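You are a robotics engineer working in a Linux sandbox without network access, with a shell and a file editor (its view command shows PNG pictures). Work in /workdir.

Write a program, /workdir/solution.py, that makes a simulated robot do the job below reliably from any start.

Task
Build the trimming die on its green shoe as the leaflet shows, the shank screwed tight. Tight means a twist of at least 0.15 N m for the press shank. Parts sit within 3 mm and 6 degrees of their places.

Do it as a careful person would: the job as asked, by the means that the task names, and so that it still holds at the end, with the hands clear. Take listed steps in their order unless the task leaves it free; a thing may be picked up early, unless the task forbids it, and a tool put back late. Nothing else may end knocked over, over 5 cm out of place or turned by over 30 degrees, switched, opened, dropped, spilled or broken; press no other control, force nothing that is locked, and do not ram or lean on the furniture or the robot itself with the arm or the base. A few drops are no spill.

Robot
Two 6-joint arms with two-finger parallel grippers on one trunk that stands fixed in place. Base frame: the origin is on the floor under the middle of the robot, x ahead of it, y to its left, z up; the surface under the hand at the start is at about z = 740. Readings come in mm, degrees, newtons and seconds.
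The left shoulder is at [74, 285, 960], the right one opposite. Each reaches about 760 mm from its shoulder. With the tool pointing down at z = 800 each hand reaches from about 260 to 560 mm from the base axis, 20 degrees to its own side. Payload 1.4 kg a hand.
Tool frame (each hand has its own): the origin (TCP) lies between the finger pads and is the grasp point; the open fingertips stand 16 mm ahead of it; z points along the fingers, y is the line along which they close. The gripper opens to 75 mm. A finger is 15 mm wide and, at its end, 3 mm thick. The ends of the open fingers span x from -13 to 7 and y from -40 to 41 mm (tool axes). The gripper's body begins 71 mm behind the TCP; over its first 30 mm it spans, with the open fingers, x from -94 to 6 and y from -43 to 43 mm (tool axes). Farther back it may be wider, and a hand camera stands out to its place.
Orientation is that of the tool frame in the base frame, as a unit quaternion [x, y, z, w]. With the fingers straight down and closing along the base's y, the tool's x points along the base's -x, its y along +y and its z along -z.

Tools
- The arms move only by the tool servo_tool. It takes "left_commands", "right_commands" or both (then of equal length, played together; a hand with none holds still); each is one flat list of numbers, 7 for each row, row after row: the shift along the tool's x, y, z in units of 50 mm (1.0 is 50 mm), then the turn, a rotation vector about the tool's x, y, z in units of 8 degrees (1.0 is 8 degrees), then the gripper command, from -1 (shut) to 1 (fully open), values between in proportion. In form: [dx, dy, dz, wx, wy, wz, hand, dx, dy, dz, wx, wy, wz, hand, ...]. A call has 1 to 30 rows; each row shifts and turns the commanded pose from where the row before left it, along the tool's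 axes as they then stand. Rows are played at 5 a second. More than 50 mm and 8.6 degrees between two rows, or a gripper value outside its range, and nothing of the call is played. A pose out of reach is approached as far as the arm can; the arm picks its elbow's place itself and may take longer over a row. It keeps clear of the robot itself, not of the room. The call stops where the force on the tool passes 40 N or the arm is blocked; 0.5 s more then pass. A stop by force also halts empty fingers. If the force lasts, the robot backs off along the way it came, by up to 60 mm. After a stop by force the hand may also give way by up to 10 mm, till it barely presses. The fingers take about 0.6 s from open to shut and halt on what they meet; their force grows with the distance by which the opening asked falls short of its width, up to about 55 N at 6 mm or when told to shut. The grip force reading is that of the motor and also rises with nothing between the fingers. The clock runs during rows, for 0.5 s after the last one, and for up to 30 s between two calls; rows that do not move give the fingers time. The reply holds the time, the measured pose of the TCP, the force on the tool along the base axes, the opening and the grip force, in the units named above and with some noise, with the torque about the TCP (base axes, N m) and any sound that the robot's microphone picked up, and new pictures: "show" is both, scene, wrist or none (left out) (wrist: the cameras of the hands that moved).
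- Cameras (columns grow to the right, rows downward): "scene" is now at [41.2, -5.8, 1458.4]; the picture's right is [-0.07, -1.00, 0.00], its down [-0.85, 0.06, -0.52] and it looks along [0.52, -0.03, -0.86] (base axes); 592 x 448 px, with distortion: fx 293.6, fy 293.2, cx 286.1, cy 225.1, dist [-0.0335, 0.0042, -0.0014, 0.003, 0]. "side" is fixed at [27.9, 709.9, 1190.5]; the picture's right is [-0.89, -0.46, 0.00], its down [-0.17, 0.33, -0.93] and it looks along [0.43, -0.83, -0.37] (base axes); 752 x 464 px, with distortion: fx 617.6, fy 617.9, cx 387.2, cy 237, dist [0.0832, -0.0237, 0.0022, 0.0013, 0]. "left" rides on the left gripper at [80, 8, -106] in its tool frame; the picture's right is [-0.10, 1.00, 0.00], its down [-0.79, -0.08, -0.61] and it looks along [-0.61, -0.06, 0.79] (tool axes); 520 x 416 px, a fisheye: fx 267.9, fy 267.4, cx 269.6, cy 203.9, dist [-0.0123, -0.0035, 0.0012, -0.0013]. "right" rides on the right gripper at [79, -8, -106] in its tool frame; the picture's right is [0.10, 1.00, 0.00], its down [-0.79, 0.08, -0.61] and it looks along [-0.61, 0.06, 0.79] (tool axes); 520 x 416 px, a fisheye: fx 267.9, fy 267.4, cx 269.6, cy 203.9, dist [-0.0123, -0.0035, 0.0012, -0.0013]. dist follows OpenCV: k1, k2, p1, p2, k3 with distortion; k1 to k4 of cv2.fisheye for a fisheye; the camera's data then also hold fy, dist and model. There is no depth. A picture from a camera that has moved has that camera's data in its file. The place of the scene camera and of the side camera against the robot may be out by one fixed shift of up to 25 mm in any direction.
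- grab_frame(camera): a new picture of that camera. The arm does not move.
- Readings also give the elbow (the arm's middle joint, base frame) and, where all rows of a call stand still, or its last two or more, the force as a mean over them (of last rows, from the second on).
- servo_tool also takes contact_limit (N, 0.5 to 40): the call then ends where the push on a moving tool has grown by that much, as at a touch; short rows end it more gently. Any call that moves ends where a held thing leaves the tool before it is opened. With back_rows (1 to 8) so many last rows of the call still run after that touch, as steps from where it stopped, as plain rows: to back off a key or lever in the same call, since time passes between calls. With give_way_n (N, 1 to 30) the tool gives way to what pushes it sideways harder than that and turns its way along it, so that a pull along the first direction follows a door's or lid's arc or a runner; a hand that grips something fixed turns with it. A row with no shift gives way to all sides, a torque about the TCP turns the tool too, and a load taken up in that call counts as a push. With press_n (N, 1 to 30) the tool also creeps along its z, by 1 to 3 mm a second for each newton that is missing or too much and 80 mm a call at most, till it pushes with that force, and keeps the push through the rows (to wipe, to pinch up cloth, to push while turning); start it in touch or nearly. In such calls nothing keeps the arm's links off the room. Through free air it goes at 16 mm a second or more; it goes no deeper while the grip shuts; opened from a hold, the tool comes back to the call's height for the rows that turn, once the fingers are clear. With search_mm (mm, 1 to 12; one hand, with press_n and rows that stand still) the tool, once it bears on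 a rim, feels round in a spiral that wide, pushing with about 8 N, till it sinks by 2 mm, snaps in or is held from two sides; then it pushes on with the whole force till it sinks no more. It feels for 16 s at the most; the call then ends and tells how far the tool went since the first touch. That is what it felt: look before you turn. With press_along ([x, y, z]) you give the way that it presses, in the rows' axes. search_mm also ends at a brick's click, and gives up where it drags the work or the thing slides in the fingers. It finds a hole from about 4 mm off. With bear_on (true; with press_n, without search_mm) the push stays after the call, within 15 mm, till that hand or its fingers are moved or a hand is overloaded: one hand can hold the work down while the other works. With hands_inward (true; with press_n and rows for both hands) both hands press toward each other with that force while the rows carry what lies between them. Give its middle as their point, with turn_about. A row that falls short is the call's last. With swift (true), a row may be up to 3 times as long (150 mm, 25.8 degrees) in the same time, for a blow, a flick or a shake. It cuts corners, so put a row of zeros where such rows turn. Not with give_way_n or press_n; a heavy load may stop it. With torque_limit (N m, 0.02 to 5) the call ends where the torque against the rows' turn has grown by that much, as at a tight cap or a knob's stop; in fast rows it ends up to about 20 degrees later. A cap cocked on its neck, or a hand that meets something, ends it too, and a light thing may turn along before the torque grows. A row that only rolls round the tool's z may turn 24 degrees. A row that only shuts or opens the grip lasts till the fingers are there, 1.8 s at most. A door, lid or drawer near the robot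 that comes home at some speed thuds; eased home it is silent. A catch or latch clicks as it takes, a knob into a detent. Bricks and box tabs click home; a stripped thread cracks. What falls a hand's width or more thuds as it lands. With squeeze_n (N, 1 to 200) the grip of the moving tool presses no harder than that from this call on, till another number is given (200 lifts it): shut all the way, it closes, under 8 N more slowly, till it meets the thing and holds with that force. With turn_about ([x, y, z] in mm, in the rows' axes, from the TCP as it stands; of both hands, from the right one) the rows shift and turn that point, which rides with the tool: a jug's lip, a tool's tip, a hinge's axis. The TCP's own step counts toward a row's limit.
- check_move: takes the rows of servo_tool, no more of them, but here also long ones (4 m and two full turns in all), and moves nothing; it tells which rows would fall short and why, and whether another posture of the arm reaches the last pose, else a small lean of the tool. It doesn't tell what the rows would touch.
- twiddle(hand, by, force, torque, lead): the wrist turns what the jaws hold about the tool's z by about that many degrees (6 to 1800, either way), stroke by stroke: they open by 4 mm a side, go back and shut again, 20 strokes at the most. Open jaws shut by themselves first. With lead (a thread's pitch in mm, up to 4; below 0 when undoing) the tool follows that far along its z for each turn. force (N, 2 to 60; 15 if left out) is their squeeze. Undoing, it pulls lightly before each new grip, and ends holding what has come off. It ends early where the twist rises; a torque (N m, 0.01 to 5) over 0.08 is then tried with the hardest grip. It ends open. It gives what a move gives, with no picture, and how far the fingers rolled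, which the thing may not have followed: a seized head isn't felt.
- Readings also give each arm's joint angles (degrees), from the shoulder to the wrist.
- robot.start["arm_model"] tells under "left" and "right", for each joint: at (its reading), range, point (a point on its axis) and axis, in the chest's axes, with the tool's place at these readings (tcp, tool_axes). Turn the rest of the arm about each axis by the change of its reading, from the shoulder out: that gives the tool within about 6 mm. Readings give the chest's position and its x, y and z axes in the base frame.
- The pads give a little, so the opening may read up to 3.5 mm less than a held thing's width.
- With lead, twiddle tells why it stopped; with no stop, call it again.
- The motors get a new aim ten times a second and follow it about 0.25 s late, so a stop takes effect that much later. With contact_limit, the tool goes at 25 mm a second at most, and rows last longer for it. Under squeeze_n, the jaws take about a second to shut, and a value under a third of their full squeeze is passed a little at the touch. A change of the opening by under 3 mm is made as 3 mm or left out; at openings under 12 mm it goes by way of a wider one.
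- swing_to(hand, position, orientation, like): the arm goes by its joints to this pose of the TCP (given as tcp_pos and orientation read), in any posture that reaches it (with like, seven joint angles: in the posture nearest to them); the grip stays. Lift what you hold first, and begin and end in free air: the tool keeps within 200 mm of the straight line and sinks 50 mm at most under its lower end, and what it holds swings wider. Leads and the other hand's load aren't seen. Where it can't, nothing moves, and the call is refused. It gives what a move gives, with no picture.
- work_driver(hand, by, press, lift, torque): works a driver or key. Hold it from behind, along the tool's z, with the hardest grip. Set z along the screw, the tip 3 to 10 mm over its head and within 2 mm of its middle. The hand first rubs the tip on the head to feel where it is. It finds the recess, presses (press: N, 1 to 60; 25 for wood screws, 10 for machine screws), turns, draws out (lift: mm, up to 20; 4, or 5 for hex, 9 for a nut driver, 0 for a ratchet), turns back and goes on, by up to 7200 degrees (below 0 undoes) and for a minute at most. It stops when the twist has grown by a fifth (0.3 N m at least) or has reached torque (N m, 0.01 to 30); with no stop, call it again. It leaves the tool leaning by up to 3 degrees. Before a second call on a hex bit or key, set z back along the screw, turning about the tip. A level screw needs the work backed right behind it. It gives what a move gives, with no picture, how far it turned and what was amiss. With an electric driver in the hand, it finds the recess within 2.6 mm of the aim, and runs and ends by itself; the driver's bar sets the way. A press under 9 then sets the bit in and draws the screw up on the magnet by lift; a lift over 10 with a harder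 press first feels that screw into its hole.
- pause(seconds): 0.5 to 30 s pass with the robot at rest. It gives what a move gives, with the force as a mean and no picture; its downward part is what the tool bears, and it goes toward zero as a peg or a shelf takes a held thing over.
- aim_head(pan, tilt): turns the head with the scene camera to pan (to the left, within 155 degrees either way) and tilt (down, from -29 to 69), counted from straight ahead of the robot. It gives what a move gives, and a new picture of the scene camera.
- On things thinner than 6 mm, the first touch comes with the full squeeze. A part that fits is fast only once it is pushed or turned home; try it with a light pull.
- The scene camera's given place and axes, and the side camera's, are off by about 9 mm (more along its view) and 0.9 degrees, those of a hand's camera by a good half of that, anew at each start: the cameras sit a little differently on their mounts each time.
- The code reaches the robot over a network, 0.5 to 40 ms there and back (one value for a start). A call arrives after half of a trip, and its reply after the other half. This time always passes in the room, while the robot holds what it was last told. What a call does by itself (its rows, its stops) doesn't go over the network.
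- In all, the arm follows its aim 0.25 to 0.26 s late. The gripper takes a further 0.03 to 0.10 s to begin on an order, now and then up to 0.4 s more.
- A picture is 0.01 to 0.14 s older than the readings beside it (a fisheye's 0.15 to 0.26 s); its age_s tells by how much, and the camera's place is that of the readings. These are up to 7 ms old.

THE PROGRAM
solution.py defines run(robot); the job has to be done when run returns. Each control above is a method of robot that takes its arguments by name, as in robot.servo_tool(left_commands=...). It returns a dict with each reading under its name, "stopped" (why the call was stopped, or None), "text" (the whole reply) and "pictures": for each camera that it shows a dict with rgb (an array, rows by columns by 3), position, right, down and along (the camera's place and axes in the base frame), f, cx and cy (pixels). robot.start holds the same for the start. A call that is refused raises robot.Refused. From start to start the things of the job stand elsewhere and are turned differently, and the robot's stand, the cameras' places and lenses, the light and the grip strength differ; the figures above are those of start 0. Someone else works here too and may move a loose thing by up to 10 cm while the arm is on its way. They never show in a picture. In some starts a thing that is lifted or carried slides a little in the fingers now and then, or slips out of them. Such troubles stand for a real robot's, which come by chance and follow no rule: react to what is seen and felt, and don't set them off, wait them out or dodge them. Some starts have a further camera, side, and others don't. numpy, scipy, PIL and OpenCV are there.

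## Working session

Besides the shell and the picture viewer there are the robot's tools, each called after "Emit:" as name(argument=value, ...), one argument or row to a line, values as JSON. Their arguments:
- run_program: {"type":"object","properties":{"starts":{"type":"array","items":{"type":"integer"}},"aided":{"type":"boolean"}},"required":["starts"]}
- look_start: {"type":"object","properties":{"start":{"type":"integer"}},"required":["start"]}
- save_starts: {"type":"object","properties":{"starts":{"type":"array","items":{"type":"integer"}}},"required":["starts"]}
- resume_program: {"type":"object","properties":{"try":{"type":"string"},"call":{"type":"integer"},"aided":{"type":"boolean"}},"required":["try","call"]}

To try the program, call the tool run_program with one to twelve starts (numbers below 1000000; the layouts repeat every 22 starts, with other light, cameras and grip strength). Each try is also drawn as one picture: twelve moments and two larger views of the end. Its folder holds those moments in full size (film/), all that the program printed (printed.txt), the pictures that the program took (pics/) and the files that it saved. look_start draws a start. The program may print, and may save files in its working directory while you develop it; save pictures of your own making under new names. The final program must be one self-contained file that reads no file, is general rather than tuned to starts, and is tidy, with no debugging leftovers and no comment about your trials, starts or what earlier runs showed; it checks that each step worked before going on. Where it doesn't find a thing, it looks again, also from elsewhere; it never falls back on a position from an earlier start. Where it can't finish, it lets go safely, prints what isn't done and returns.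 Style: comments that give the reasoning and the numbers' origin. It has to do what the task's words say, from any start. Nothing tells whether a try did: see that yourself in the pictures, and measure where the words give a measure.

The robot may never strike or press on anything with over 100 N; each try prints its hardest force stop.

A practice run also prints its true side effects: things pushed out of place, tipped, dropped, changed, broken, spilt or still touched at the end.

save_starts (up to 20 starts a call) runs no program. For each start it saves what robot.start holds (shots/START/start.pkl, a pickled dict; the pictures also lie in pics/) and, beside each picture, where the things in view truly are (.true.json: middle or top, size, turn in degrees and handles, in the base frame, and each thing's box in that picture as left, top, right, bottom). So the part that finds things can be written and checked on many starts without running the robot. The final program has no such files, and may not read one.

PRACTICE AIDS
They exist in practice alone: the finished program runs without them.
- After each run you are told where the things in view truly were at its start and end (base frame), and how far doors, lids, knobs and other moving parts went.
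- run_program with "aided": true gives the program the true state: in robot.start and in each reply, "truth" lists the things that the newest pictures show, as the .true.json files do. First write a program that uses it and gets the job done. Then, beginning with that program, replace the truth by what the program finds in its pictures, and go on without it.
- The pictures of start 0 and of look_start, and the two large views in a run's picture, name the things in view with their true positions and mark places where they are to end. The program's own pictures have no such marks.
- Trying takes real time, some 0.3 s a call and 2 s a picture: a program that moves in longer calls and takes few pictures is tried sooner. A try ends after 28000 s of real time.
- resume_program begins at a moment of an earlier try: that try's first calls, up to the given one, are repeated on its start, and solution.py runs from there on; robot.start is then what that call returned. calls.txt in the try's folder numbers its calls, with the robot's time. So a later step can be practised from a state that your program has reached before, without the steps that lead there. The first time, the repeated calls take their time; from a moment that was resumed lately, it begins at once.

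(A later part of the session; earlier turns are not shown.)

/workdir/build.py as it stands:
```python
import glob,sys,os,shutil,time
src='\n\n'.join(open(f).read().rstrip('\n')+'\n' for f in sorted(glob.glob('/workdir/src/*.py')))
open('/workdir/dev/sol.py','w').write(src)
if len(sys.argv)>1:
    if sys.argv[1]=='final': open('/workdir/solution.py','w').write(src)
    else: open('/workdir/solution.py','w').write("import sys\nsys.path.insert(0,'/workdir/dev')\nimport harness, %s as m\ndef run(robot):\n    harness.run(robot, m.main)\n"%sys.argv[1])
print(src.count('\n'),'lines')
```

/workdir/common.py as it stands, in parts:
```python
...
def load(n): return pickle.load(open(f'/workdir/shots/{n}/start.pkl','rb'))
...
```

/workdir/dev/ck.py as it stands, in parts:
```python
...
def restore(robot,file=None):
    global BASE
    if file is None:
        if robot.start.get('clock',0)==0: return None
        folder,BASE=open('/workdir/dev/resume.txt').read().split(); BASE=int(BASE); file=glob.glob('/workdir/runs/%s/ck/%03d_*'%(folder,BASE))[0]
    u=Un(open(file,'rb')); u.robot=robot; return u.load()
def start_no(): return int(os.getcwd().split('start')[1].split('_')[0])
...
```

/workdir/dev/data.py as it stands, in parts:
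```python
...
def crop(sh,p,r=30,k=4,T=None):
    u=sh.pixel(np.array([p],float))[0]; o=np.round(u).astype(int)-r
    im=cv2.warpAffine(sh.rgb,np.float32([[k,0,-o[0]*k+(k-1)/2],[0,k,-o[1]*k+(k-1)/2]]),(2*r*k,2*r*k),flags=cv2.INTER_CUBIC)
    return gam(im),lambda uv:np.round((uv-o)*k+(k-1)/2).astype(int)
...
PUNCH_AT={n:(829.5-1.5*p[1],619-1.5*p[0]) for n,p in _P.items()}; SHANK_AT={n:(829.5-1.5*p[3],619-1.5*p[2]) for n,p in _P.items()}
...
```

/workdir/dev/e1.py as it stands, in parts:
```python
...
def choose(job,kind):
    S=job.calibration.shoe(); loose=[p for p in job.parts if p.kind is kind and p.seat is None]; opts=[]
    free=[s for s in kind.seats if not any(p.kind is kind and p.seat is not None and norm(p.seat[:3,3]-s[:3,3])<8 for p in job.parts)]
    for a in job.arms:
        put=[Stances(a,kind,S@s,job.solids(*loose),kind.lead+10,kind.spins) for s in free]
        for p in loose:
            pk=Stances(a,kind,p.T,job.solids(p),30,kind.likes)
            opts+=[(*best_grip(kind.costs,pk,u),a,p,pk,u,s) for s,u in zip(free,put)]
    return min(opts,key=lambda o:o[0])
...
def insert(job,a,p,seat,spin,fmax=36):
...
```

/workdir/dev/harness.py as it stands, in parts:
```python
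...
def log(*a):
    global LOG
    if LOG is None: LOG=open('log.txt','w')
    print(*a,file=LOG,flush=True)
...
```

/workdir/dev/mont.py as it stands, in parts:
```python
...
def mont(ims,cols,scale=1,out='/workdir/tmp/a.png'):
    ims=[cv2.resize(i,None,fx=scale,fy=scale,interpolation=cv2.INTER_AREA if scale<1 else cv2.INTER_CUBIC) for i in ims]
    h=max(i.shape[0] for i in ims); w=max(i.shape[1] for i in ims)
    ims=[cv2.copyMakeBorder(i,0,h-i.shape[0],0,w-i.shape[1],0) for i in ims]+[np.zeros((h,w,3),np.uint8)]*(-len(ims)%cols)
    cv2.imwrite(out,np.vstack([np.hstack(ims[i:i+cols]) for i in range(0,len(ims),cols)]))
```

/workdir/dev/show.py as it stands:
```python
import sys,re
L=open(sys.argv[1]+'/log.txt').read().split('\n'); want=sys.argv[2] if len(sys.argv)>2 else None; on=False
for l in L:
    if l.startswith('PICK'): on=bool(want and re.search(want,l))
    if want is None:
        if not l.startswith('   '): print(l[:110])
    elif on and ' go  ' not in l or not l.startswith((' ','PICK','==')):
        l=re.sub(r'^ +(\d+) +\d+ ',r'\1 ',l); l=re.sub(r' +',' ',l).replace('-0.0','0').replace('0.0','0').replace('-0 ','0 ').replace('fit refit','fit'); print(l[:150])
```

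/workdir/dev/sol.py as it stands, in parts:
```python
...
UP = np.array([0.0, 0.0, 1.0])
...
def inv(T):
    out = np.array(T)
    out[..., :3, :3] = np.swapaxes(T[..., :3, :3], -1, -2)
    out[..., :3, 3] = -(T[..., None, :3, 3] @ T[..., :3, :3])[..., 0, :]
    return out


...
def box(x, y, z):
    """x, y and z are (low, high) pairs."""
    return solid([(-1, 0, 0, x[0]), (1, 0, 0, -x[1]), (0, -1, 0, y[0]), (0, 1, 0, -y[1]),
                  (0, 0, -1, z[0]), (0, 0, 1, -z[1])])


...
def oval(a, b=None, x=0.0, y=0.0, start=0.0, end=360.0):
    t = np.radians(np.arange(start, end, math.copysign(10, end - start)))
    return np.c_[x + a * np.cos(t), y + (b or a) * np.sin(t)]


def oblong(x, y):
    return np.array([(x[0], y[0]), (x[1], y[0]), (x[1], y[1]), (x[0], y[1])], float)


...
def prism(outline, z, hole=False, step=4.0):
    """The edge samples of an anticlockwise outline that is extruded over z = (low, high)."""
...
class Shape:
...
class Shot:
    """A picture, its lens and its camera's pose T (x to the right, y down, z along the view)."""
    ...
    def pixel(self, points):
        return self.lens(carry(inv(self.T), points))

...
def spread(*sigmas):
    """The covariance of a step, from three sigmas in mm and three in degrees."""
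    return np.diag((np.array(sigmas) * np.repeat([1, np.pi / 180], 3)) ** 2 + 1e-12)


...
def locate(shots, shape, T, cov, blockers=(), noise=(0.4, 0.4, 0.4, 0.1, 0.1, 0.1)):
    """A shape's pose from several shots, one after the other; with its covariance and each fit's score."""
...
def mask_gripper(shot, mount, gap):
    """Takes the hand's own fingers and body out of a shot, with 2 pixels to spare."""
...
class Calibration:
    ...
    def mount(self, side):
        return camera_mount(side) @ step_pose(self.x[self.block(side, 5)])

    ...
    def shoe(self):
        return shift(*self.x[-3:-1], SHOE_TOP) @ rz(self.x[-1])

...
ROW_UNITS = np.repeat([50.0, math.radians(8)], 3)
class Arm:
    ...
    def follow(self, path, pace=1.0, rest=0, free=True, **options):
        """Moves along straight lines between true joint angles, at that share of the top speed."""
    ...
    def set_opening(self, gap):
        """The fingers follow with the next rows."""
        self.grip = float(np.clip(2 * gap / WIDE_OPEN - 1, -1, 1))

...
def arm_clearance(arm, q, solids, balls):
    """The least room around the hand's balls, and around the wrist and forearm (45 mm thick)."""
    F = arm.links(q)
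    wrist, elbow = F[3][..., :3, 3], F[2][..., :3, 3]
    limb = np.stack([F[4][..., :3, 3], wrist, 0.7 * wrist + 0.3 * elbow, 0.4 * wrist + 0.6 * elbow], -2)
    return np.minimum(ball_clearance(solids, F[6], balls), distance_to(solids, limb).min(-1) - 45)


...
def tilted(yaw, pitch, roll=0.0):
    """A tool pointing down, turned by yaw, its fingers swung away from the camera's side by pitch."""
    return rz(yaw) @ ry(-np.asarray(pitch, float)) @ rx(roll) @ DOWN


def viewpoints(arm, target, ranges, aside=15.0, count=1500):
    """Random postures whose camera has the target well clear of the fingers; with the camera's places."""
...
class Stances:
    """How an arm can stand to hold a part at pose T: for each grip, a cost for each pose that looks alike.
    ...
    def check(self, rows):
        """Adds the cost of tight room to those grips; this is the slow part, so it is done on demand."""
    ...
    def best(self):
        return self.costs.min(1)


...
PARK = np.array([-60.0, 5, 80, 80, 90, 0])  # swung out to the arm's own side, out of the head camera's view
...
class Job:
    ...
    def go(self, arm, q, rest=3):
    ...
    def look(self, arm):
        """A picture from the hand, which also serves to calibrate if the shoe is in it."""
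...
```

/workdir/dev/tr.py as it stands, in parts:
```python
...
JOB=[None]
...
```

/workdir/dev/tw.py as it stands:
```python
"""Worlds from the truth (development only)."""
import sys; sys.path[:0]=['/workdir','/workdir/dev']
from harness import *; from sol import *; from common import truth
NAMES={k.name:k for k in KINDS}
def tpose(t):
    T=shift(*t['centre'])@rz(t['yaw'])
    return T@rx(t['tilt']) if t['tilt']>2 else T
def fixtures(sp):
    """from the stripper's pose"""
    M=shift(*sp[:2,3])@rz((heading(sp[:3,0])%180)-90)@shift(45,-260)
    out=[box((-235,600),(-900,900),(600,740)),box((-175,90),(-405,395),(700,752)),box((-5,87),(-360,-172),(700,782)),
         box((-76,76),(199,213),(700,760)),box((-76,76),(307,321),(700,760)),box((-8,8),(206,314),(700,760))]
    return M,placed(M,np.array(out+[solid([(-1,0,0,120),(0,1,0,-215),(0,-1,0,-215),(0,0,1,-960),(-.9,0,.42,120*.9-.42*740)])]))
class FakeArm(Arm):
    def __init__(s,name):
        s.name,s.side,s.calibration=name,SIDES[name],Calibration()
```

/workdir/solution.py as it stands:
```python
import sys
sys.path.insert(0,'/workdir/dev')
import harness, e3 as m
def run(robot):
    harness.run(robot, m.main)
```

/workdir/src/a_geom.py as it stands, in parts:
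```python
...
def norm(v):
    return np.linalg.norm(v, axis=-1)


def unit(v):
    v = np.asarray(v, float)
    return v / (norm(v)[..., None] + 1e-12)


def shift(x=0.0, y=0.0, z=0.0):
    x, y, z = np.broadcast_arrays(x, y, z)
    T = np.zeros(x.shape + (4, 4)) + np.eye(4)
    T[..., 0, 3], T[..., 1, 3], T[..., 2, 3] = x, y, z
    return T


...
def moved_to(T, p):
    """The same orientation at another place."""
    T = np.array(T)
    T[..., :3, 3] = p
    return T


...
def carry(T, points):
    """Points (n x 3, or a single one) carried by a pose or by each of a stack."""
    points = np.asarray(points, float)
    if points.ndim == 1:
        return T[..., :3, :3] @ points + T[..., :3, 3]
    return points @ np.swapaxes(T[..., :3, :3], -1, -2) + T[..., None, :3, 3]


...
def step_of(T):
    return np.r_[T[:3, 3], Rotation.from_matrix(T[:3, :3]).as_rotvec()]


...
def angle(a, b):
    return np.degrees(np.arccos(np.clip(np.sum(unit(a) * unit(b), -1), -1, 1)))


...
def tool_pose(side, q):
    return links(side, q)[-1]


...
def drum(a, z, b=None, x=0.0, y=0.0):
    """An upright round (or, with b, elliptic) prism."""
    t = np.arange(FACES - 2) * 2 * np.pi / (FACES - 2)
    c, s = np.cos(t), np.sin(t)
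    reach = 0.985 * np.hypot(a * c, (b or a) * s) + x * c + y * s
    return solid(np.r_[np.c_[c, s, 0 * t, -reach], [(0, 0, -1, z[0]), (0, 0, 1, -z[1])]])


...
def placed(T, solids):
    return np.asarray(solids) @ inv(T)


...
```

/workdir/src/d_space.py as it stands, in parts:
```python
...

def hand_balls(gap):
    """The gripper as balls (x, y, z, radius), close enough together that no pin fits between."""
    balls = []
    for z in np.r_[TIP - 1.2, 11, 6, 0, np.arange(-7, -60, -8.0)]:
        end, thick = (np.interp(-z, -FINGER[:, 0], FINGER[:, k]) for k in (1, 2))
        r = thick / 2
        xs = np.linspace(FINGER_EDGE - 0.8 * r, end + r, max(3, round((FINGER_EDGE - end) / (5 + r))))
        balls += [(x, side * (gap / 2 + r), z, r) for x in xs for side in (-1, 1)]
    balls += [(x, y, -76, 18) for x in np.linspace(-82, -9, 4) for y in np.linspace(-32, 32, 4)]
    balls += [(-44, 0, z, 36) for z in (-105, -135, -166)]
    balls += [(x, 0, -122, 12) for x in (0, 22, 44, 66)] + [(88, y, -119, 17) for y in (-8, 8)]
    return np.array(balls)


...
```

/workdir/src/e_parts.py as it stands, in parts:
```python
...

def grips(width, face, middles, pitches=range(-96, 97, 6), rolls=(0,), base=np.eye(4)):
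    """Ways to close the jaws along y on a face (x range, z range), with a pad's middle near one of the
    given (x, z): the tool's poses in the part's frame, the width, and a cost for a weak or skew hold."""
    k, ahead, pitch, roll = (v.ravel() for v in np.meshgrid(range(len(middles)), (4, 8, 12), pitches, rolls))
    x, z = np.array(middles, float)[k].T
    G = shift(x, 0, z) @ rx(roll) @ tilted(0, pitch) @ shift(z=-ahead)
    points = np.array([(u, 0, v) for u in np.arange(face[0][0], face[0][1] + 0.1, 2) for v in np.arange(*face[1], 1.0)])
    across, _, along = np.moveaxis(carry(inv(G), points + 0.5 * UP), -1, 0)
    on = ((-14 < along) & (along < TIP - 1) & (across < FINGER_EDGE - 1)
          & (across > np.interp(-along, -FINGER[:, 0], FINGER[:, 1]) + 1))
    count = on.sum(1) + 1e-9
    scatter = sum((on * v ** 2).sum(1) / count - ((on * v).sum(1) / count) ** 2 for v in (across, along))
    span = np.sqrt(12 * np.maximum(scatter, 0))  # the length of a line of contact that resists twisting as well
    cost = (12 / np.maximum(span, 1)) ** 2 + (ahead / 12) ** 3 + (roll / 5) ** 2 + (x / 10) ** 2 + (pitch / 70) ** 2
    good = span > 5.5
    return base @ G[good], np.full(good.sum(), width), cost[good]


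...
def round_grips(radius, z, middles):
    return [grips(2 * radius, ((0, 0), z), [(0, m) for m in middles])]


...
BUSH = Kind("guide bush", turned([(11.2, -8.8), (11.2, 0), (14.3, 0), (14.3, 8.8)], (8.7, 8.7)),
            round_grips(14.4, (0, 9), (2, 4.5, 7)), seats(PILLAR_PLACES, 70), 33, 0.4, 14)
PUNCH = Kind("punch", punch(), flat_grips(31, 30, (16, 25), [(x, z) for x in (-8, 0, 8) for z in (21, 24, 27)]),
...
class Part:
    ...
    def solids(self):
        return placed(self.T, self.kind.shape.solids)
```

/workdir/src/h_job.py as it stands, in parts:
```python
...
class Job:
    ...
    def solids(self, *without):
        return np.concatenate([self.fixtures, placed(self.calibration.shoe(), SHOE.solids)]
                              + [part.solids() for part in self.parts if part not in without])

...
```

View /workdir/runs/018_start1/film.png

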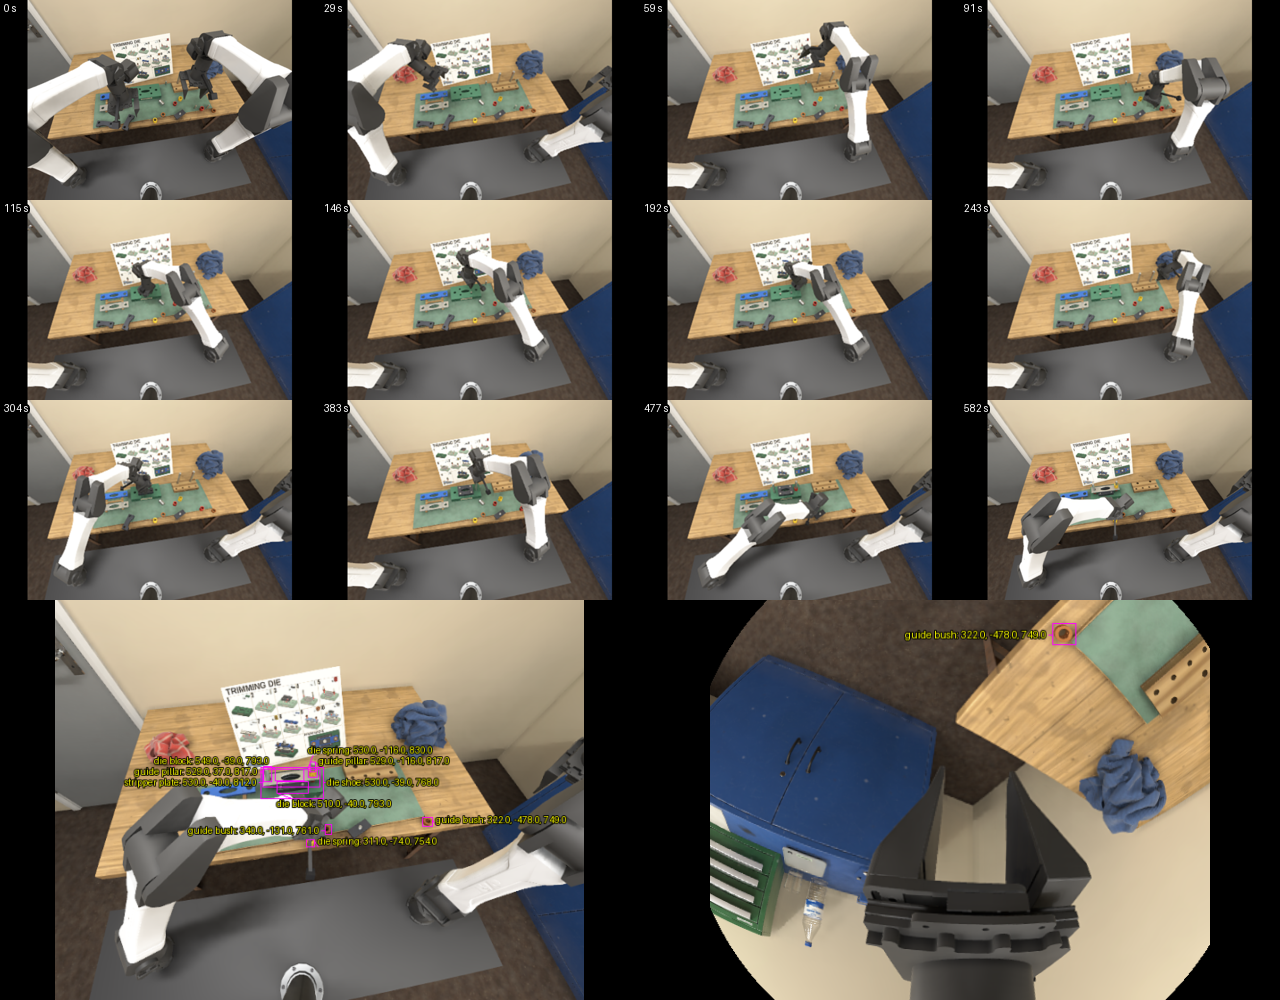

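```bash
cd /workdir && cat > dev/e6.py <<'E'
from tr import *
import re
def main(robot):
    job=Job(robot); a=job.arms[0]; job.arms[1].follow([PARK]); out=[]
    def rows(Ts):
        Ts=[tool_pose(1,a.aim)]+Ts; return np.ravel([np.r_[step_of(inv(A)@B)/ROW_UNITS,1] for A,B in zip(Ts,Ts[1:])]).tolist()
    for y in (-60,100,300,520):
      for z in (640,700,760,790,820,850,880):
        R=tilted(0,0); Ts=[moved_to(R,(430,y,900)),moved_to(R,(430,y,z))]+[moved_to(R,(x,y,z)) for x in np.arange(400,139,-10)]
        r=robot.check_move(left_commands=rows(Ts)); m=re.search(r"row (\d+): the arm would meet the robot's body; short by ([\d.]+)",r['text'])
        log(y,z,(400-10*(int(m[1])-3)+float(m[2])) if m else r['text'][:150].replace('\n',' '))
E
python3 build.py e6; python3 - <<'E'
import sys; sys.path[:0]=['/workdir/dev']
from tw import *
T=tool_pose(1,np.array([61.0, 37.2, 95.1, 29.8, 116.8, 54.2])); print(carry(T,(88,8,-119)),T[:3,3])
E
```

```text
1343 lines
[178.82 -58.85 869.53] [315.9  -72.69 814.88]
```

Emit:
run_program(
  starts=[1],
)

```text
start 1: the program ran to its end; ended at 3 s after 29 calls; force stops 0; side effects: none; picture: runs/019_start1/film.png
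truly, at the start (base frame, mm): die shoe middle [529.0, -39.0, 768.0], turned 91.0 degrees; dowel pin middle [358.0, -352.0, 774.0], turned 149.0 degrees; dowel pin middle [589.0, -200.0, 774.0], turned -72.0 degrees; dowel pin middle [575.0, -443.0, 774.0], turned 74.0 degrees; dowel pin middle [350.0, -439.0, 774.0], turned 168.0 degrees; die block middle [328.0, 238.0, 761.0], turned 77.0 degrees; guide pillar middle [576.0, -288.0, 819.0], turned -88.0 degrees; stop collar middle [344.0, -396.0, 764.0], turned 174.0 degrees; die spring middle [311.0, -74.0, 754.0], turned 71.0 degrees; guide bush middle [340.0, -131.0, 761.0], turned 88.0 degrees; die block middle [321.0, 93.0, 761.0], turned 152.0 degrees; guide pillar middle [580.0, -388.0, 819.0], turned -88.0 degrees; stop collar middle [408.0, -227.0, 764.0], turned -58.0 degrees; die spring middle [440.0, -273.0, 766.0], turned 7.0 degrees; guide bush middle [322.0, -478.0, 749.0], turned -11.0 degrees; stripper plate middle [448.0, 183.0, 764.0], turned -88.0 degrees
truly, at the end (base frame, mm): die shoe middle [529.0, -39.0, 768.0], turned 91.0 degrees; dowel pin middle [358.0, -352.0, 774.0], turned 149.0 degrees; dowel pin middle [589.0, -200.0, 774.0], turned -72.0 degrees; dowel pin middle [575.0, -443.0, 774.0], turned 74.0 degrees; dowel pin middle [350.0, -439.0, 774.0], turned 168.0 degrees; die block middle [328.0, 238.0, 761.0], turned 77.0 degrees; guide pillar middle [576.0, -288.0, 819.0], turned -88.0 degrees; stop collar middle [344.0, -396.0, 764.0], turned 174.0 degrees; die spring middle [311.0, -74.0, 754.0], turned 71.0 degrees; guide bush middle [340.0, -131.0, 761.0], turned 88.0 degrees; die block middle [321.0, 93.0, 761.0], turned 152.0 degrees; guide pillar middle [580.0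, -388.0, 819.0], turned -88.0 degrees; stop collar middle [408.0, -227.0, 764.0], turned -58.0 degrees; die spring middle [440.0, -273.0, 766.0], turned 7.0 degrees; guide bush middle [322.0, -478.0, 749.0], turned -11.0 degrees; stripper plate middle [448.0, 183.0, 764.0], turned -88.0 degrees
calls 29 clock 2.6 cpu 1
```

```bash
cd /workdir && grep -v " main \| at \[" runs/019_start1/log.txt | cut -c1-170 | head -40
```

```text
-60 640 left hand would fall short: row 1, 2, 26, 27, 28, 29 (row 1: joint 4 at its end (1 is at the shoulder); short by 68.0 mm and 0.0 degrees; no clear pos
-60 700 left hand would fall short: row 1, 2, 17, 18, 19, 20, 21, 22, 23, 24, 25, 26, 27, 28, 29 (row 1: joint 4 at its end (1 is at the shoulder); short by 6
-60 760 left hand would fall short: row 1, 2, 27, 28, 29 (row 1: joint 4 at its end (1 is at the shoulder); short by 68.0 mm and 0.0 degrees; no clear posture
-60 790 left hand would fall short: row 1, 2, 27, 28, 29 (row 1: joint 4 at its end (1 is at the shoulder); short by 68.0 mm and 0.0 degrees; no clear posture
-60 820 left hand would fall short: row 1, 2, 27, 28, 29 (row 1: joint 4 at its end (1 is at the shoulder); short by 68.0 mm and 0.0 degrees; no clear posture
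-60 850 left hand would fall short: row 1, 2, 3, 27, 28, 29 (row 1: joint 4 at its end (1 is at the shoulder); short by 68.0 mm and 0.0 degrees; no clear post
-60 880 left hand would fall short: row 1, 2, 3, 4 (row 1: joint 4 at its end (1 is at the shoulder); short by 68.0 mm and 0.0 degrees; another posture of the
100 640 165.0
100 700 266.0
100 760 171.0
100 790 171.0
100 820 172.0
100 850 171.0
100 880 every row is in reach
300 640 159.0
300 700 266.0
300 760 206.0
300 790 206.0
300 820 229.0
300 850 229.0
300 880 222.0
520 640 every row is in reach
520 700 every row is in reach
520 760 every row is in reach
520 790 every row is in reach
520 820 every row is in reach
520 850 every row is in reach
520 880 every row is in reach
```

```bash
cd /workdir && python3 - <<'E'
import sys; sys.path.insert(0,'dev'); from ed import *
sub('src/d_space.py',('''

def hand_balls(gap):''','''
# The robot's own platform, neck and arm bases, as check_move reports them.
BODY = np.array([box((-200, 160), (-450, 450), (780, 850)), drum(50, (850, 1500)),
                 *[drum(62, (850, 1010), x=60, y=y) for y in (-300, 300)]])


def hand_balls(gap):'''))
sub('src/h_job.py',("np.concatenate([self.fixtures, placed(","np.concatenate([BODY, self.fixtures, placed("))
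E
echo "018_start1 319" > dev/resume.txt; python3 build.py e3
```

```text
1347 lines
```

Emit:
resume_program(
  try="018_start1",
  call=319,
)

```text
start 1: the program ran to its end; ended at 644 s after 40 calls; force stops 0; side effects: none; picture: runs/020_start1/film.png
truly, at the start (base frame, mm): die shoe middle [529.0, -39.0, 768.0], turned 91.0 degrees; dowel pin middle [358.0, -352.0, 774.0], turned 149.0 degrees; dowel pin middle [589.0, -200.0, 774.0], turned -72.0 degrees; dowel pin middle [575.0, -443.0, 774.0], turned 74.0 degrees; dowel pin middle [350.0, -439.0, 774.0], turned 168.0 degrees; die block middle [328.0, 238.0, 761.0], turned 77.0 degrees; guide pillar middle [576.0, -288.0, 819.0], turned -88.0 degrees; stop collar middle [344.0, -396.0, 764.0], turned 174.0 degrees; die spring middle [311.0, -74.0, 754.0], turned 71.0 degrees; guide bush middle [340.0, -131.0, 761.0], turned 88.0 degrees; die block middle [321.0, 93.0, 761.0], turned 152.0 degrees; guide pillar middle [580.0, -388.0, 819.0], turned -88.0 degrees; stop collar middle [408.0, -227.0, 764.0], turned -58.0 degrees; die spring middle [440.0, -273.0, 766.0], turned 7.0 degrees; guide bush middle [322.0, -478.0, 749.0], turned -11.0 degrees; stripper plate middle [448.0, 183.0, 764.0], turned -88.0 degrees
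truly, at the end (base frame, mm): die shoe middle [530.0, -39.0, 768.0], turned 91.0 degrees; dowel pin middle [505.0, -78.0, 778.0], turned -135.0 degrees; dowel pin middle [555.0, -77.0, 780.0], turned 75.0 degrees; dowel pin middle [554.0, -1.0, 778.0], turned 45.0 degrees; dowel pin middle [504.0, -2.0, 778.0], turned -105.0 degrees; die block middle [510.0, -40.0, 793.0], turned -89.0 degrees; guide pillar middle [530.0, -115.0, 817.0], turned -89.0 degrees; stop collar middle [530.0, -115.0, 796.0], turned -176.0 degrees; die spring middle [528.0, 37.0, 830.0], turned -165.0 degrees; guide bush middle [340.0, -131.0, 761.0], turned 88.0 degrees; die block middle [549.0, -39.0, 793.0], turned 91.0 degrees; guide pillar middle [529.0, 37.0, 817.0], turned -26.0 degrees; stop collar middle [528.0, 37.0, 796.0], turned -105.0 degrees; die spring middle [530.0, -116.0, 830.0], turned 3.0 degrees; guide bush middle [322.0, -478.0, 749.0], turned -11.0 degrees; stripper plate middle [529.0, -39.0, 812.0], turned -89.0 degrees
calls 40 clock 643.6 cpu 2
```

```bash
cd /workdir && python3 dev/show.py runs/020_start1 'plate|bush' | head -70
```

```text
PICK punch plate left at [537.9 186.1 765.0] grip [-5.9 0 8.4] pitch 48 cost 4.0 q [2 59 71 46 42 -84] [27 59 53 41 48 -52]
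 fit ['punch plate'] pic 4 shoe 0.67 69 True score [0.59] moved [1.1 0.3 0.6 -0.2 0 0.1] at [226.1 -11.0 -18.4]
344 l pick at [231.3 -11.9 13.0] miss [-0.7 -1.1 1.0 -0.1 0.3 -0.3] load 0 F [0 -1 1] gap 58.2 
345 l pick at [233.0 -11.6 -9.7] miss [0.9 -0.7 0.3 -0.2 0 0] load 0 F [0 -1 1] gap 58.2 
347 l pick at [228.7 -9.9 20.1] miss [2.6 2.0 -6.5 0.8 -0.6 0.3] load 4 F [1 0 -7] gap 45.8 
 in hand [0.8 0 0.8 0 -0.1 0]
 fit ['punch plate'] pic 5 shoe 0.63 39 False score [0.49] moved [-0.7 0.7 0.4 0.1 -0.2 -0.5] at [0.5 0.7 116.4]
350 l seek at [2.1 2.2 103.5] miss [2.1 2.2 -3.5 0.6 -0.7 0.3] load 4 F [7 -2 -4] gap 45.8 
351 l seek at [1.5 0.3 98.9] miss [1.5 0.3 0.9 -0.1 -0.3 0.3] load 4 F [7 -2 -4] gap 45.8 
352 l seek at [4.5 3.2 82.5] miss [4.5 3.2 -14.5 1.4 -1.6 0.5] load 1 F [-3 0 -5] gap 45.8 
353 l lower at [1.6 0.2 65.6] miss [0.1 -0.6 1.6 -0.4 0 0] load 3 F [3 -3 -4] gap 45.8 
354 l lower at [1.5 0.3 65.6] miss [0 -0.5 1.6 -0.4 0.1 -0.1] load 3 F [-3 1 -4] gap 45.8 
355 l lower at [1.3 0.1 65.6] miss [-0.2 -0.7 1.6 -0.3 -0.1 -0.3] load -2 F [-4 2 2] gap 45.8 
356 l lower at [1.8 -0.2 66.0] miss [0.3 -1.1 0.3 -0.3 0.1 -0.1] load 3 F [5 -1 -4] gap 45.8 
357 l release at [7.2 -2.9 75.6] miss [-1.0 -2.3 1.2 -0.6 0.5 0.2] load 0 F [7 -3 -1] gap 57.8 
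358 l release at [7.0 -3.0 125.6] miss [-0.2 -0.1 4.9 -0.5 0.6 -0.1] load 0 F [-1 -1 -2] gap 57.8 
 fit ['punch plate'] pic 6 shoe 0.89 20 False score [0.62] moved [-0.3 0.1 0.7 -0.7 -0.2 -0.3] at [-0.3 0.1 65.7]
== checkpoint 359 punch plate t=644
no way for guide bush
```

```bash
cd /workdir && python3 - <<'E'
import sys; sys.path.insert(0,'dev'); from ed import *
sub('src/e_parts.py',("round_grips(14.4, (0, 9), (2, 4.5, 7))","round_grips(14.4, (0, 9), (4.5, 6, 7.5))"),("(4, 8, 12), pitches","(4, 8, 11, 13), pitches"),("span > 5.5","span > 4.5"),("34, 4.0","34, 5.3"))
E
python3 build.py e3; cat > tmp/t.py <<'E'
import sys; sys.path[:0]=['/workdir/dev']
from tr import *
from e1 import choose
job=restore(None,glob.glob('runs/020_start1/ck/359*')[0]); S=job.calibration.shoe()
for a in job.arms:
  for s in BUSH.seats:
    u=Stances(a,BUSH,S@s,job.solids(),43,BUSH.spins); n=np.isfinite(u.best()).sum(); u.check(np.arange(len(BUSH.grips))); g=np.argmin(u.best()+BUSH.costs)
    print(a.name,n,np.isfinite(u.best()).sum(),u.best()[g],BUSH.costs[g],BUSH.grips[g][:3,3],angle(BUSH.grips[g][:3,2],-UP))
print(choose(job,BUSH)[:2])
E
python3 tmp/t.py
```

```text
1347 lines
left 118 0 inf 3.717853363287648 [3.98 0.   4.08] 95.99999999998796
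left 252 3 6.772938453087321 7.3375343930848524 [ 4.02  0.   18.36] 18.00000000035267
right 329 7 4.639006988460054 4.891887246684344 [ 1.15  0.   18.44] 6.000000001090309
right 214 0 inf 3.717853363287648 [3.98 0.   4.08] 95.99999999998796
(np.float64(10.085629694791109), np.int64(279))
```

```bash
cd /workdir && python3 - <<'E'
import sys; sys.path.insert(0,'dev'); from ed import *
sub('src/e_parts.py',("    k, ahead, pitch, roll = (v.ravel() for v in np.meshgrid(range(len(middles)), (4, 8, 11, 13), pitches, rolls))\n",
"    k, spot, pitch, roll = (v.ravel() for v in np.meshgrid(range(len(middles)), range(len(PAD)), pitches, rolls))\n    aside, ahead = PAD[spot].T\n"),
("shift(z=-ahead)","shift(-aside, 0, -ahead)"),("def grips(","PAD = np.array([(0, 4), (0, 8), (0, 12), (3, 11)], float)  # spots on a finger's pad, as (x, z)\n\n\ndef grips("),("(4.5, 6, 7.5)","(3, 4.5, 6)"),("span > 4.5","span > 5.5"))
sub('dev/e1.py',("Stances(a,kind,S@s,job","Stances(a,kind,shift(z=3*(kind is BUSH))@S@s,job"))
E
python3 build.py e3; echo "020_start1 359" > dev/resume.txt; sed -i 's/u=Stances(a,BUSH,S@s/u=Stances(a,BUSH,shift(z=3)@S@s/' tmp/t.py; python3 tmp/t.py; head -3 runs/020_start1/calls.txt; tail -2 runs/020_start1/calls.txt
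```

```text
1351 lines
left 120 22 1.8985387212960354 4.365356655966343 [-7.14  0.   14.89] 54.00000000008327
left 262 43 2.108968997284993 3.239642376688006 [-2.9   0.   17.03] 30.000000000198483
right 339 60 1.9987103576748924 3.239642376688006 [-2.9   0.   17.03] 30.000000000198483
right 216 30 2.2170780628254496 3.3204587032581965 [-4.04  0.   16.66] 36.00000000015774
(np.float64(5.782010937196919), np.int64(384))
1 3.6 s servo_tool
2 6.1 s servo_tool
3 11.1 s servo_tool
358 643.6 s servo_tool
359 643.7 s grab_frame
```

Emit:
resume_program(
  try="020_start1",
  call=359,
)

```text
start 1: the program ran to its end; ended at 717 s after 42 calls; force stops 0; side effects: none; picture: runs/021_start1/film.png
truly, at the start (base frame, mm): die shoe middle [529.0, -39.0, 768.0], turned 91.0 degrees; dowel pin middle [358.0, -352.0, 774.0], turned 149.0 degrees; dowel pin middle [589.0, -200.0, 774.0], turned -72.0 degrees; dowel pin middle [575.0, -443.0, 774.0], turned 74.0 degrees; dowel pin middle [350.0, -439.0, 774.0], turned 168.0 degrees; die block middle [328.0, 238.0, 761.0], turned 77.0 degrees; guide pillar middle [576.0, -288.0, 819.0], turned -88.0 degrees; stop collar middle [344.0, -396.0, 764.0], turned 174.0 degrees; die spring middle [311.0, -74.0, 754.0], turned 71.0 degrees; guide bush middle [340.0, -131.0, 761.0], turned 88.0 degrees; die block middle [321.0, 93.0, 761.0], turned 152.0 degrees; guide pillar middle [580.0, -388.0, 819.0], turned -88.0 degrees; stop collar middle [408.0, -227.0, 764.0], turned -58.0 degrees; die spring middle [440.0, -273.0, 766.0], turned 7.0 degrees; guide bush middle [322.0, -478.0, 749.0], turned -11.0 degrees; stripper plate middle [448.0, 183.0, 764.0], turned -88.0 degrees
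truly, at the end (base frame, mm): die shoe middle [530.0, -39.0, 768.0], turned 91.0 degrees; dowel pin middle [505.0, -78.0, 778.0], turned -135.0 degrees; dowel pin middle [555.0, -77.0, 780.0], turned 75.0 degrees; dowel pin middle [554.0, -1.0, 778.0], turned 45.0 degrees; dowel pin middle [504.0, -2.0, 778.0], turned -105.0 degrees; die block middle [510.0, -40.0, 793.0], turned -89.0 degrees; guide pillar middle [530.0, -115.0, 817.0], turned -89.0 degrees; stop collar middle [529.0, -115.0, 796.0], turned -176.0 degrees; die spring middle [529.0, 37.0, 830.0], turned -165.0 degrees; guide bush middle [529.0, -115.0, 853.0], turned 132.0 degrees; die block middle [549.0, -39.0, 793.0], turned 91.0 degrees; guide pillar middle [529.0, 37.0, 817.0], turned -26.0 degrees; stop collar middle [528.0, 37.0, 796.0], turned -105.0 degrees; die spring middle [529.0, -115.0, 830.0], turned -4.0 degrees; guide bush middle [529.0, 37.0, 853.0], turned 0.0 degrees; stripper plate middle [529.0, -40.0, 812.0], turned -89.0 degrees
calls 42 clock 717.1 cpu 2
```

```bash
cd /workdir && python3 dev/show.py runs/021_start1 'bush' | head -70
```

```text
PICK guide bush right at [340 -131.0 761.0] grip [-2.9 0 17.0] pitch 30 cost 5.8 q [41 24 128 19 118 71] [23 36 84 30 93 7]
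 fit ['guide bush'] pic 1 shoe 0.87 74 True score [0.67] moved [-0.4 -0.4 0.3 -0.8 0.2 0.1] at [-90.4 189.5 -22.7]
363 r pick at [-89.5 192.1 16.1] miss [-0.7 0 -0.2 0.2 0.1 0.2] load 0 F [-1 0 1] gap 41.8 
364 r pick at [-89.2 191.9 -6.8] miss [-0.4 -0.3 -1.1 0.2 0.2 0.1] load 0 F [0 1 2] gap 41.8 
366 r pick at [-92.2 189.3 21.3] miss [-1.4 -0.5 -0.9 -0.2 -0.1 -0.2] load 0 F [-1 1 -2] gap 27.8 
 in hand [-0.8 0 1.9 0 0.1 0]
 fit ['guide bush'] pic 2 shoe 0.77 86 True score [0.60] moved [0.8 -1.5 -0.3 -0.2 0.2 0] at [-74.8 -0.7 124.6]
369 r seek at [-77.1 0.4 110.2] miss [-1.1 0.4 -0.8 0.1 0 0.2] load 0 F [0 0 1] gap 27.8 
370 r seek at [-76.9 -0.1 101.5] miss [-0.9 -0.1 -0.5 -0.1 -0.1 0] load 0 F [0 -1 1] gap 27.8 
371 r seek at [-77.1 1.7 95.1] miss [-1.1 1.7 -5.9 0.8 0.3 -0.2] load -3 F [-1 -1 0] gap 27.8 
372 r lower at [-77.0 1.1 71.1] miss [-0.5 0.7 -2.0 0.1 0.1 -0.2] load -1 F [1 0 1] gap 27.8 
373 r lower at [-76.3 0.8 68.8] miss [0.2 0.4 -0.2 0.1 0 0.1] load -1 F [0 0 3] gap 27.8 
374 r lower at [-76.3 0.8 68.6] miss [0.1 0.4 0.7 0.1 0 0.1] load -1 F [1 1 4] gap 27.8 
375 r lower at [-75.9 0.4 68.8] miss [0.6 0 1.2 0 -0.2 0.2] load -7 F [1 0 9] gap 27.8 
376 r lower at [-75.7 0.7 68.4] miss [0.7 0.3 0.6 0.1 -0.2 0.3] load -13 F [0 0 13] gap 27.8 
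377 r lower at [-75.6 0.1 68.5] miss [0.9 -0.2 1.1 0 -0.3 0.3] load -14 F [0 -1 15] gap 27.8 
378 r lower at [-76.9 -0.2 68.8] miss [-0.4 -0.6 0.4 -0.1 0.1 0.2] load -1 F [1 0 -0] gap 27.8 
379 r release at [-77.5 1.3 84.4] miss [-0.1 -0.6 0.6 -0.2 0.1 0.2] load 0 F [0 -1 -2] gap 40.8 
380 r release at [-78.2 1.4 127.5] miss [-0.6 0.1 -1.8 -0.1 0.1 0.3] load 0 F [-2 0 -1] gap 40.8 
 fit ['guide bush'] pic 3 shoe 0.78 90 True score [0.78] moved [-1.2 1.4 -0.1 -0.4 0.3 -0.2] at [-77.2 1.4 69.9]
== checkpoint 381 guide bush t=682
PICK guide bush right at [322.0 -478.0 749.0] grip [-4.0 0 16.7] pitch 36 cost 6.1 q [-45 21 140 2 58 -59] [37 49 64 31 94 6]
 fit ['guide bush'] pic 4 shoe 0.68 113 True score [0.61] moved [0.1 -0.7 0.4 -0.4 -0.3 -0.1] at [-436.7 210.8 -34.6]
384 r pick at [-438.3 214.1 5.2] miss [-0.3 -0.7 1.2 -0.1 0.2 0.1] load 0 F [0 0 0] gap 40.8 
385 r pick at [-438.4 214.5 -17.8] miss [-0.3 -0.3 0.2 0 0.1 0.1] load 0 F [0 -1 2] gap 40.8 
387 r pick at [-436.3 210.6 10.8] miss [0.7 -0.1 0.4 -0.3 -0.2 0.1] load 0 F [0 0 -2] gap 27.7 
 in hand [-0.1 0 0 0 0.4 0]
 fit ['guide bush'] pic 5 shoe 0.65 12 False score [0.67] moved [0.4 -0.8 0.5 -0.8 0.2 0] at [74.8 -1.3 126.3]
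390 r seek at [74.9 -0.5 110.2] miss [-1.1 -0.5 -0.8 0 0 -0.3] load 0 F [0 0 2] gap 27.7 
391 r seek at [75.6 -0.2 101.7] miss [-0.4 -0.2 -0.3 0 0 -0.2] load 0 F [0 0 1] gap 27.7 
392 r seek at [76.0 1.5 92.3] miss [0 1.5 -8.7 0.6 0.4 0.2] load -3 F [1 1 1] gap 27.7 
393 r lower at [77.2 -1.5 69.2] miss [1.3 -1.8 -1.2 -0.3 0 0] load -1 F [3 3 5] gap 27.7 
394 r lower at [77.0 -1.2 69.0] miss [1.1 -1.6 0.8 -0.5 -0.2 0] load -1 F [2 1 0] gap 27.7 
395 r lower at [77.7 -0.8 69.0] miss [1.8 -1.2 1.0 -0.3 -0.3 0] load -7 F [-2 -1 6] gap 27.7 
396 r lower at [77.9 -0.2 68.8] miss [2.0 -0.6 0.8 -0.2 -0.6 0] load -13 F [0 -1 13] gap 27.7 
397 r lower at [77.8 -0.5 69.0] miss [1.9 -0.8 1.1 -0.1 -0.3 0] load -14 F [-3 -1 12] gap 27.7 
398 r lower at [76.3 -1.8 69.1] miss [0.4 -2.2 0.1 -0.3 -0.2 -0.1] load -1 F [0 0 -1] gap 27.7 
399 r release at [77.0 -2.9 92.3] miss [2.9 -4.8 6.7 -1.2 -0.6 0.2] load 0 F [1 1 -1] gap 40.6 
400 r release at [76.7 -2.9 138.4] miss [-0.3 0 1.2 -0.1 0 0] load 0 F [-1 0 -2] gap 40.6 
 fit ['guide bush'] pic 6 shoe 00 0 False score [0.81] moved [-0.2 -0.4 -0.7 -0.4 0.5 0] at [75.8 -0.4 69.3]
== checkpoint 401 guide bush t=717
```

```bash
cd /workdir && sed -i 's/seats(PILLAR_PLACES, 70), 33/seats(PILLAR_PLACES, 69), 34/' src/e_parts.py && cat > dev/e7.py <<'E'
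from tr import *
from data import PUNCH_AT,SHANK_AT
def main(robot):
    job=restore(robot); JOB[0]=job; a=job.arms[1]; a.set_opening(75); n=start_no()%22; out=[]
    P=np.r_[PUNCH_AT[n],785]; K=np.r_[SHANK_AT[n],764]
    job.fixtures=np.concatenate([job.fixtures,[drum(50,(740,830),x=P[0],y=P[1]),drum(35,(740,790),x=K[0],y=K[1])]])
    for target in (P,K):
        q,eyes=viewpoints(a,target,(170,230),10,6000); good=arm_clearance(a,q,job.solids(),hand_balls(75))>15; q,eyes=q[good],eyes[good]
        v=unit(eyes-target); chosen=[v[:,2].argmin()]
        while len(chosen)<6: chosen.append(norm(v[:,None]-v[chosen]).min(1).argmax())
        for k in chosen:
            job.go(a,q[k]); s=job.look(a); out.append(dict(pic=s.picture,T=s.T,target=target,mount=job.calibration.mount(-1)))
    pickle.dump(out,open('close.pkl','wb'))
E
python3 build.py e7; echo "021_start1 401" > dev/resume.txt
```

```text
1351 lines
```

Emit:
resume_program(
  try="021_start1",
  call=401,
)

```text
start 1: the program ran to its end; ended at 781 s after 25 calls; force stops 0; side effects: none; picture: runs/022_start1/film.png
truly, at the start (base frame, mm): die shoe middle [529.0, -39.0, 768.0], turned 91.0 degrees; dowel pin middle [358.0, -352.0, 774.0], turned 149.0 degrees; dowel pin middle [589.0, -200.0, 774.0], turned -72.0 degrees; dowel pin middle [575.0, -443.0, 774.0], turned 74.0 degrees; dowel pin middle [350.0, -439.0, 774.0], turned 168.0 degrees; die block middle [328.0, 238.0, 761.0], turned 77.0 degrees; guide pillar middle [576.0, -288.0, 819.0], turned -88.0 degrees; stop collar middle [344.0, -396.0, 764.0], turned 174.0 degrees; die spring middle [311.0, -74.0, 754.0], turned 71.0 degrees; guide bush middle [340.0, -131.0, 761.0], turned 88.0 degrees; die block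 middle [321.0, 93.0, 761.0], turned 152.0 degrees; guide pillar middle [580.0, -388.0, 819.0], turned -88.0 degrees; stop collar middle [408.0, -227.0, 764.0], turned -58.0 degrees; die spring middle [440.0, -273.0, 766.0], turned 7.0 degrees; guide bush middle [322.0, -478.0, 749.0], turned -11.0 degrees; stripper plate middle [448.0, 183.0, 764.0], turned -88.0 degrees
truly, at the end (base frame, mm): die shoe middle [530.0, -39.0, 768.0], turned 91.0 degrees; dowel pin middle [505.0, -78.0, 778.0], turned -135.0 degrees; dowel pin middle [555.0, -77.0, 780.0], turned 75.0 degrees; dowel pin middle [554.0, -1.0, 778.0], turned 45.0 degrees; die block middle [510.0, -40.0, 793.0], turned -89.0 degrees; guide pillar middle [530.0, -116.0, 817.0], turned -89.0 degrees; stop collar middle [529.0, -115.0, 796.0], turned -176.0 degrees; die spring middle [529.0, 37.0, 830.0], turned -165.0 degrees; guide bush middle [529.0, -116.0, 853.0], turned 136.0 degrees; die block middle [549.0, -39.0, 793.0], turned 91.0 degrees; guide pillar middle [529.0, 37.0, 817.0], turned -26.0 degrees; stop collar middle [528.0, 37.0, 796.0], turned -105.0 degrees; die spring middle [529.0, -116.0, 830.0], turned 2.0 degrees; guide bush middle [529.0, 37.0, 853.0], turned 0.0 degrees; stripper plate middle [529.0, -40.0, 812.0], turned -89.0 degrees; punch plate middle [536.0, 189.0, 765.0], turned -88.0 degrees
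calls 25 clock 781.2 cpu 2
```

```bash
cd /workdir && cat > tmp/t.py <<'E'
import sys; sys.path[:0]=['/workdir/dev']
from data import *
D=pickle.load(open('runs/022_start1/close.pkl','rb'))
mont([crop(Shot(d['pic'],d['T']),d['target'],80 if i<6 else 53,2 if i<6 else 3)[0] for i,d in enumerate(D)],4)
print([(d['T'][:3,3]-d['target']).round() for d in D])
E
python3 tmp/t.py
```

```text
[array([ -59., -199.,   79.]), array([-19., 177., 104.]), array([125.,  -9., 132.]), array([-203.,   12.,   99.]), array([-42., -41., 212.]), array([  88., -149.,   96.]), array([-174.,   53.,   59.]), array([  95., -177.,   88.]), array([ 27.,  45., 179.]), array([-123., -142.,  107.]), array([-81., 163., 134.]), array([-121.,   -2.,  193.])]
```

View /workdir/tmp/a.png

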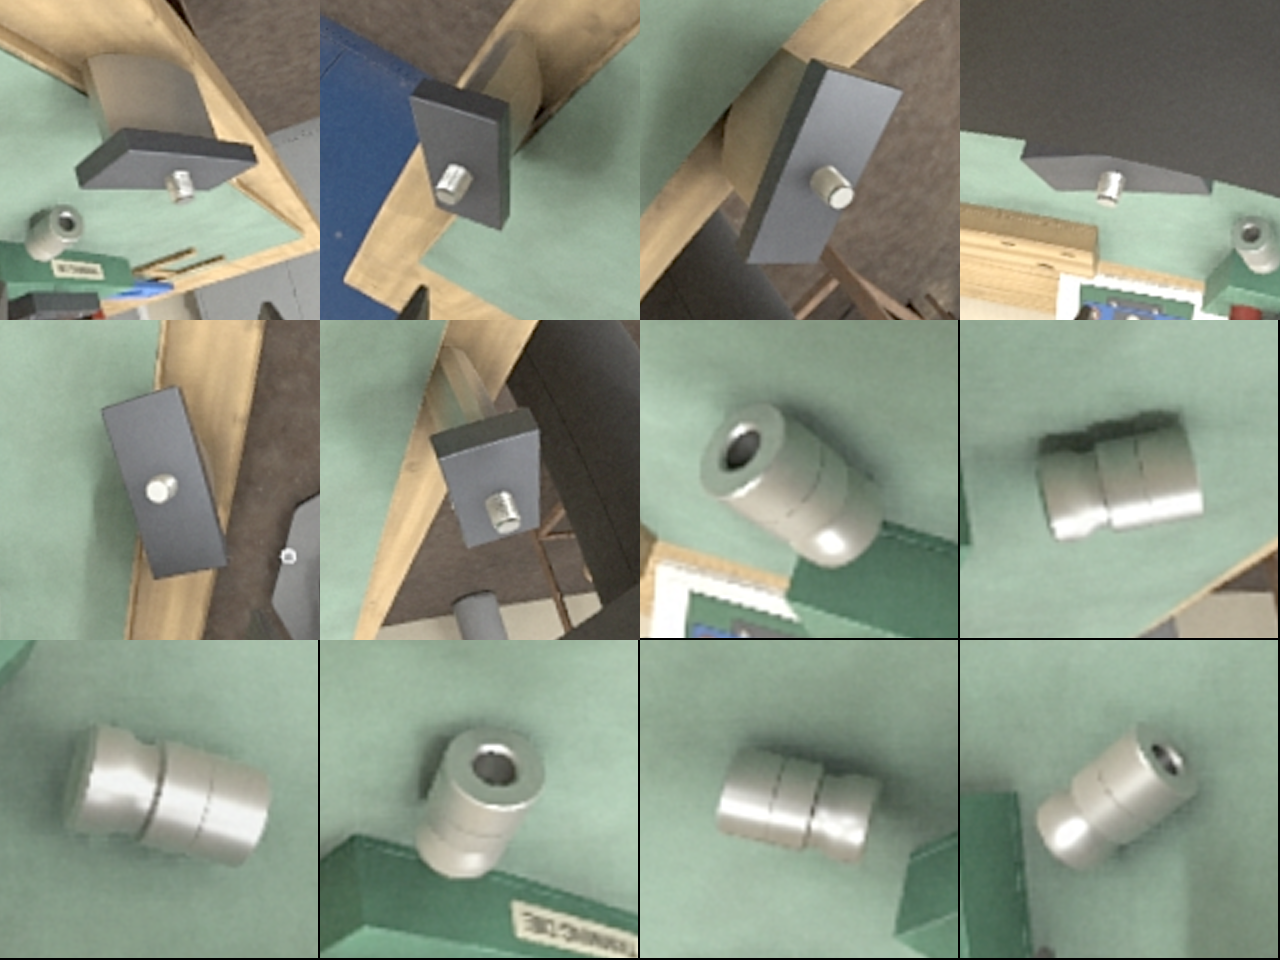

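```bash
cd /workdir && cat > tmp/t.py <<'E'
import sys; sys.path[:0]=['/workdir/dev']
from data import *
D=pickle.load(open('runs/022_start1/close.pkl','rb')); S=[]
for d in D:
    s=Shot(d['pic'],d['T']); mask_gripper(s,d['mount'],75); S.append(s)
head=lambda p:Shape([prism(oblong((-p[0],p[0]),(-p[1],p[1])),(-p[2],0),step=4*p[0]/36.3+0*p[1]),prism(oval(p[3]),(0,p[4]),step=4*p[4]/12)],[box((-p[0],p[0]),(-p[1],p[1]),(-p[2],0)),drum(p[3],(0,p[4]))])
H=head([36.3,15.4,9.3,4.5,12]); P=[S[i] for i in (4,0,1,2,5)]; best=[]
for yaw in range(0,180,20):
    T,c,sc=locate(P,H,shift(*D[0]['target'][:2],800)@rz(yaw),spread(6,6,6,1,1,10)); best.append((np.nanmean(sc),yaw,T))
sc,_,T=max(best,key=lambda b:b[0]); T,c,s=locate(P,H,T,spread(2,2,2,2,2,2)); print(sc,s,T[:3,3],T[:3,2])
ims=[]
for s in P:
    f=Fit(s,H,T,spread(.7,.7,.7,.3,.3,.3)); im,m=crop(s,carry(T,(0,0,-15)),70,3)
    for u in m(f.sight.uv): cv2.circle(im,tuple(u),1,(255,0,255),-1)
    for z,col in((-50,(0,0,255)),(-60,(255,0,0))):
        for u in m(s.pixel(carry(f.T,np.c_[oval(30,10),np.full(36,z)]))): cv2.circle(im,tuple(u),1,col,-1)
    ims.append(im)
mont(ims,3)
E
python3 tmp/t.py
```

```text
0.6636689538529077 [0.7  0.67 0.65 0.68 0.6 ] [ 315.68 -231.85  793.9 ] [ 0. -0.  1.]
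```

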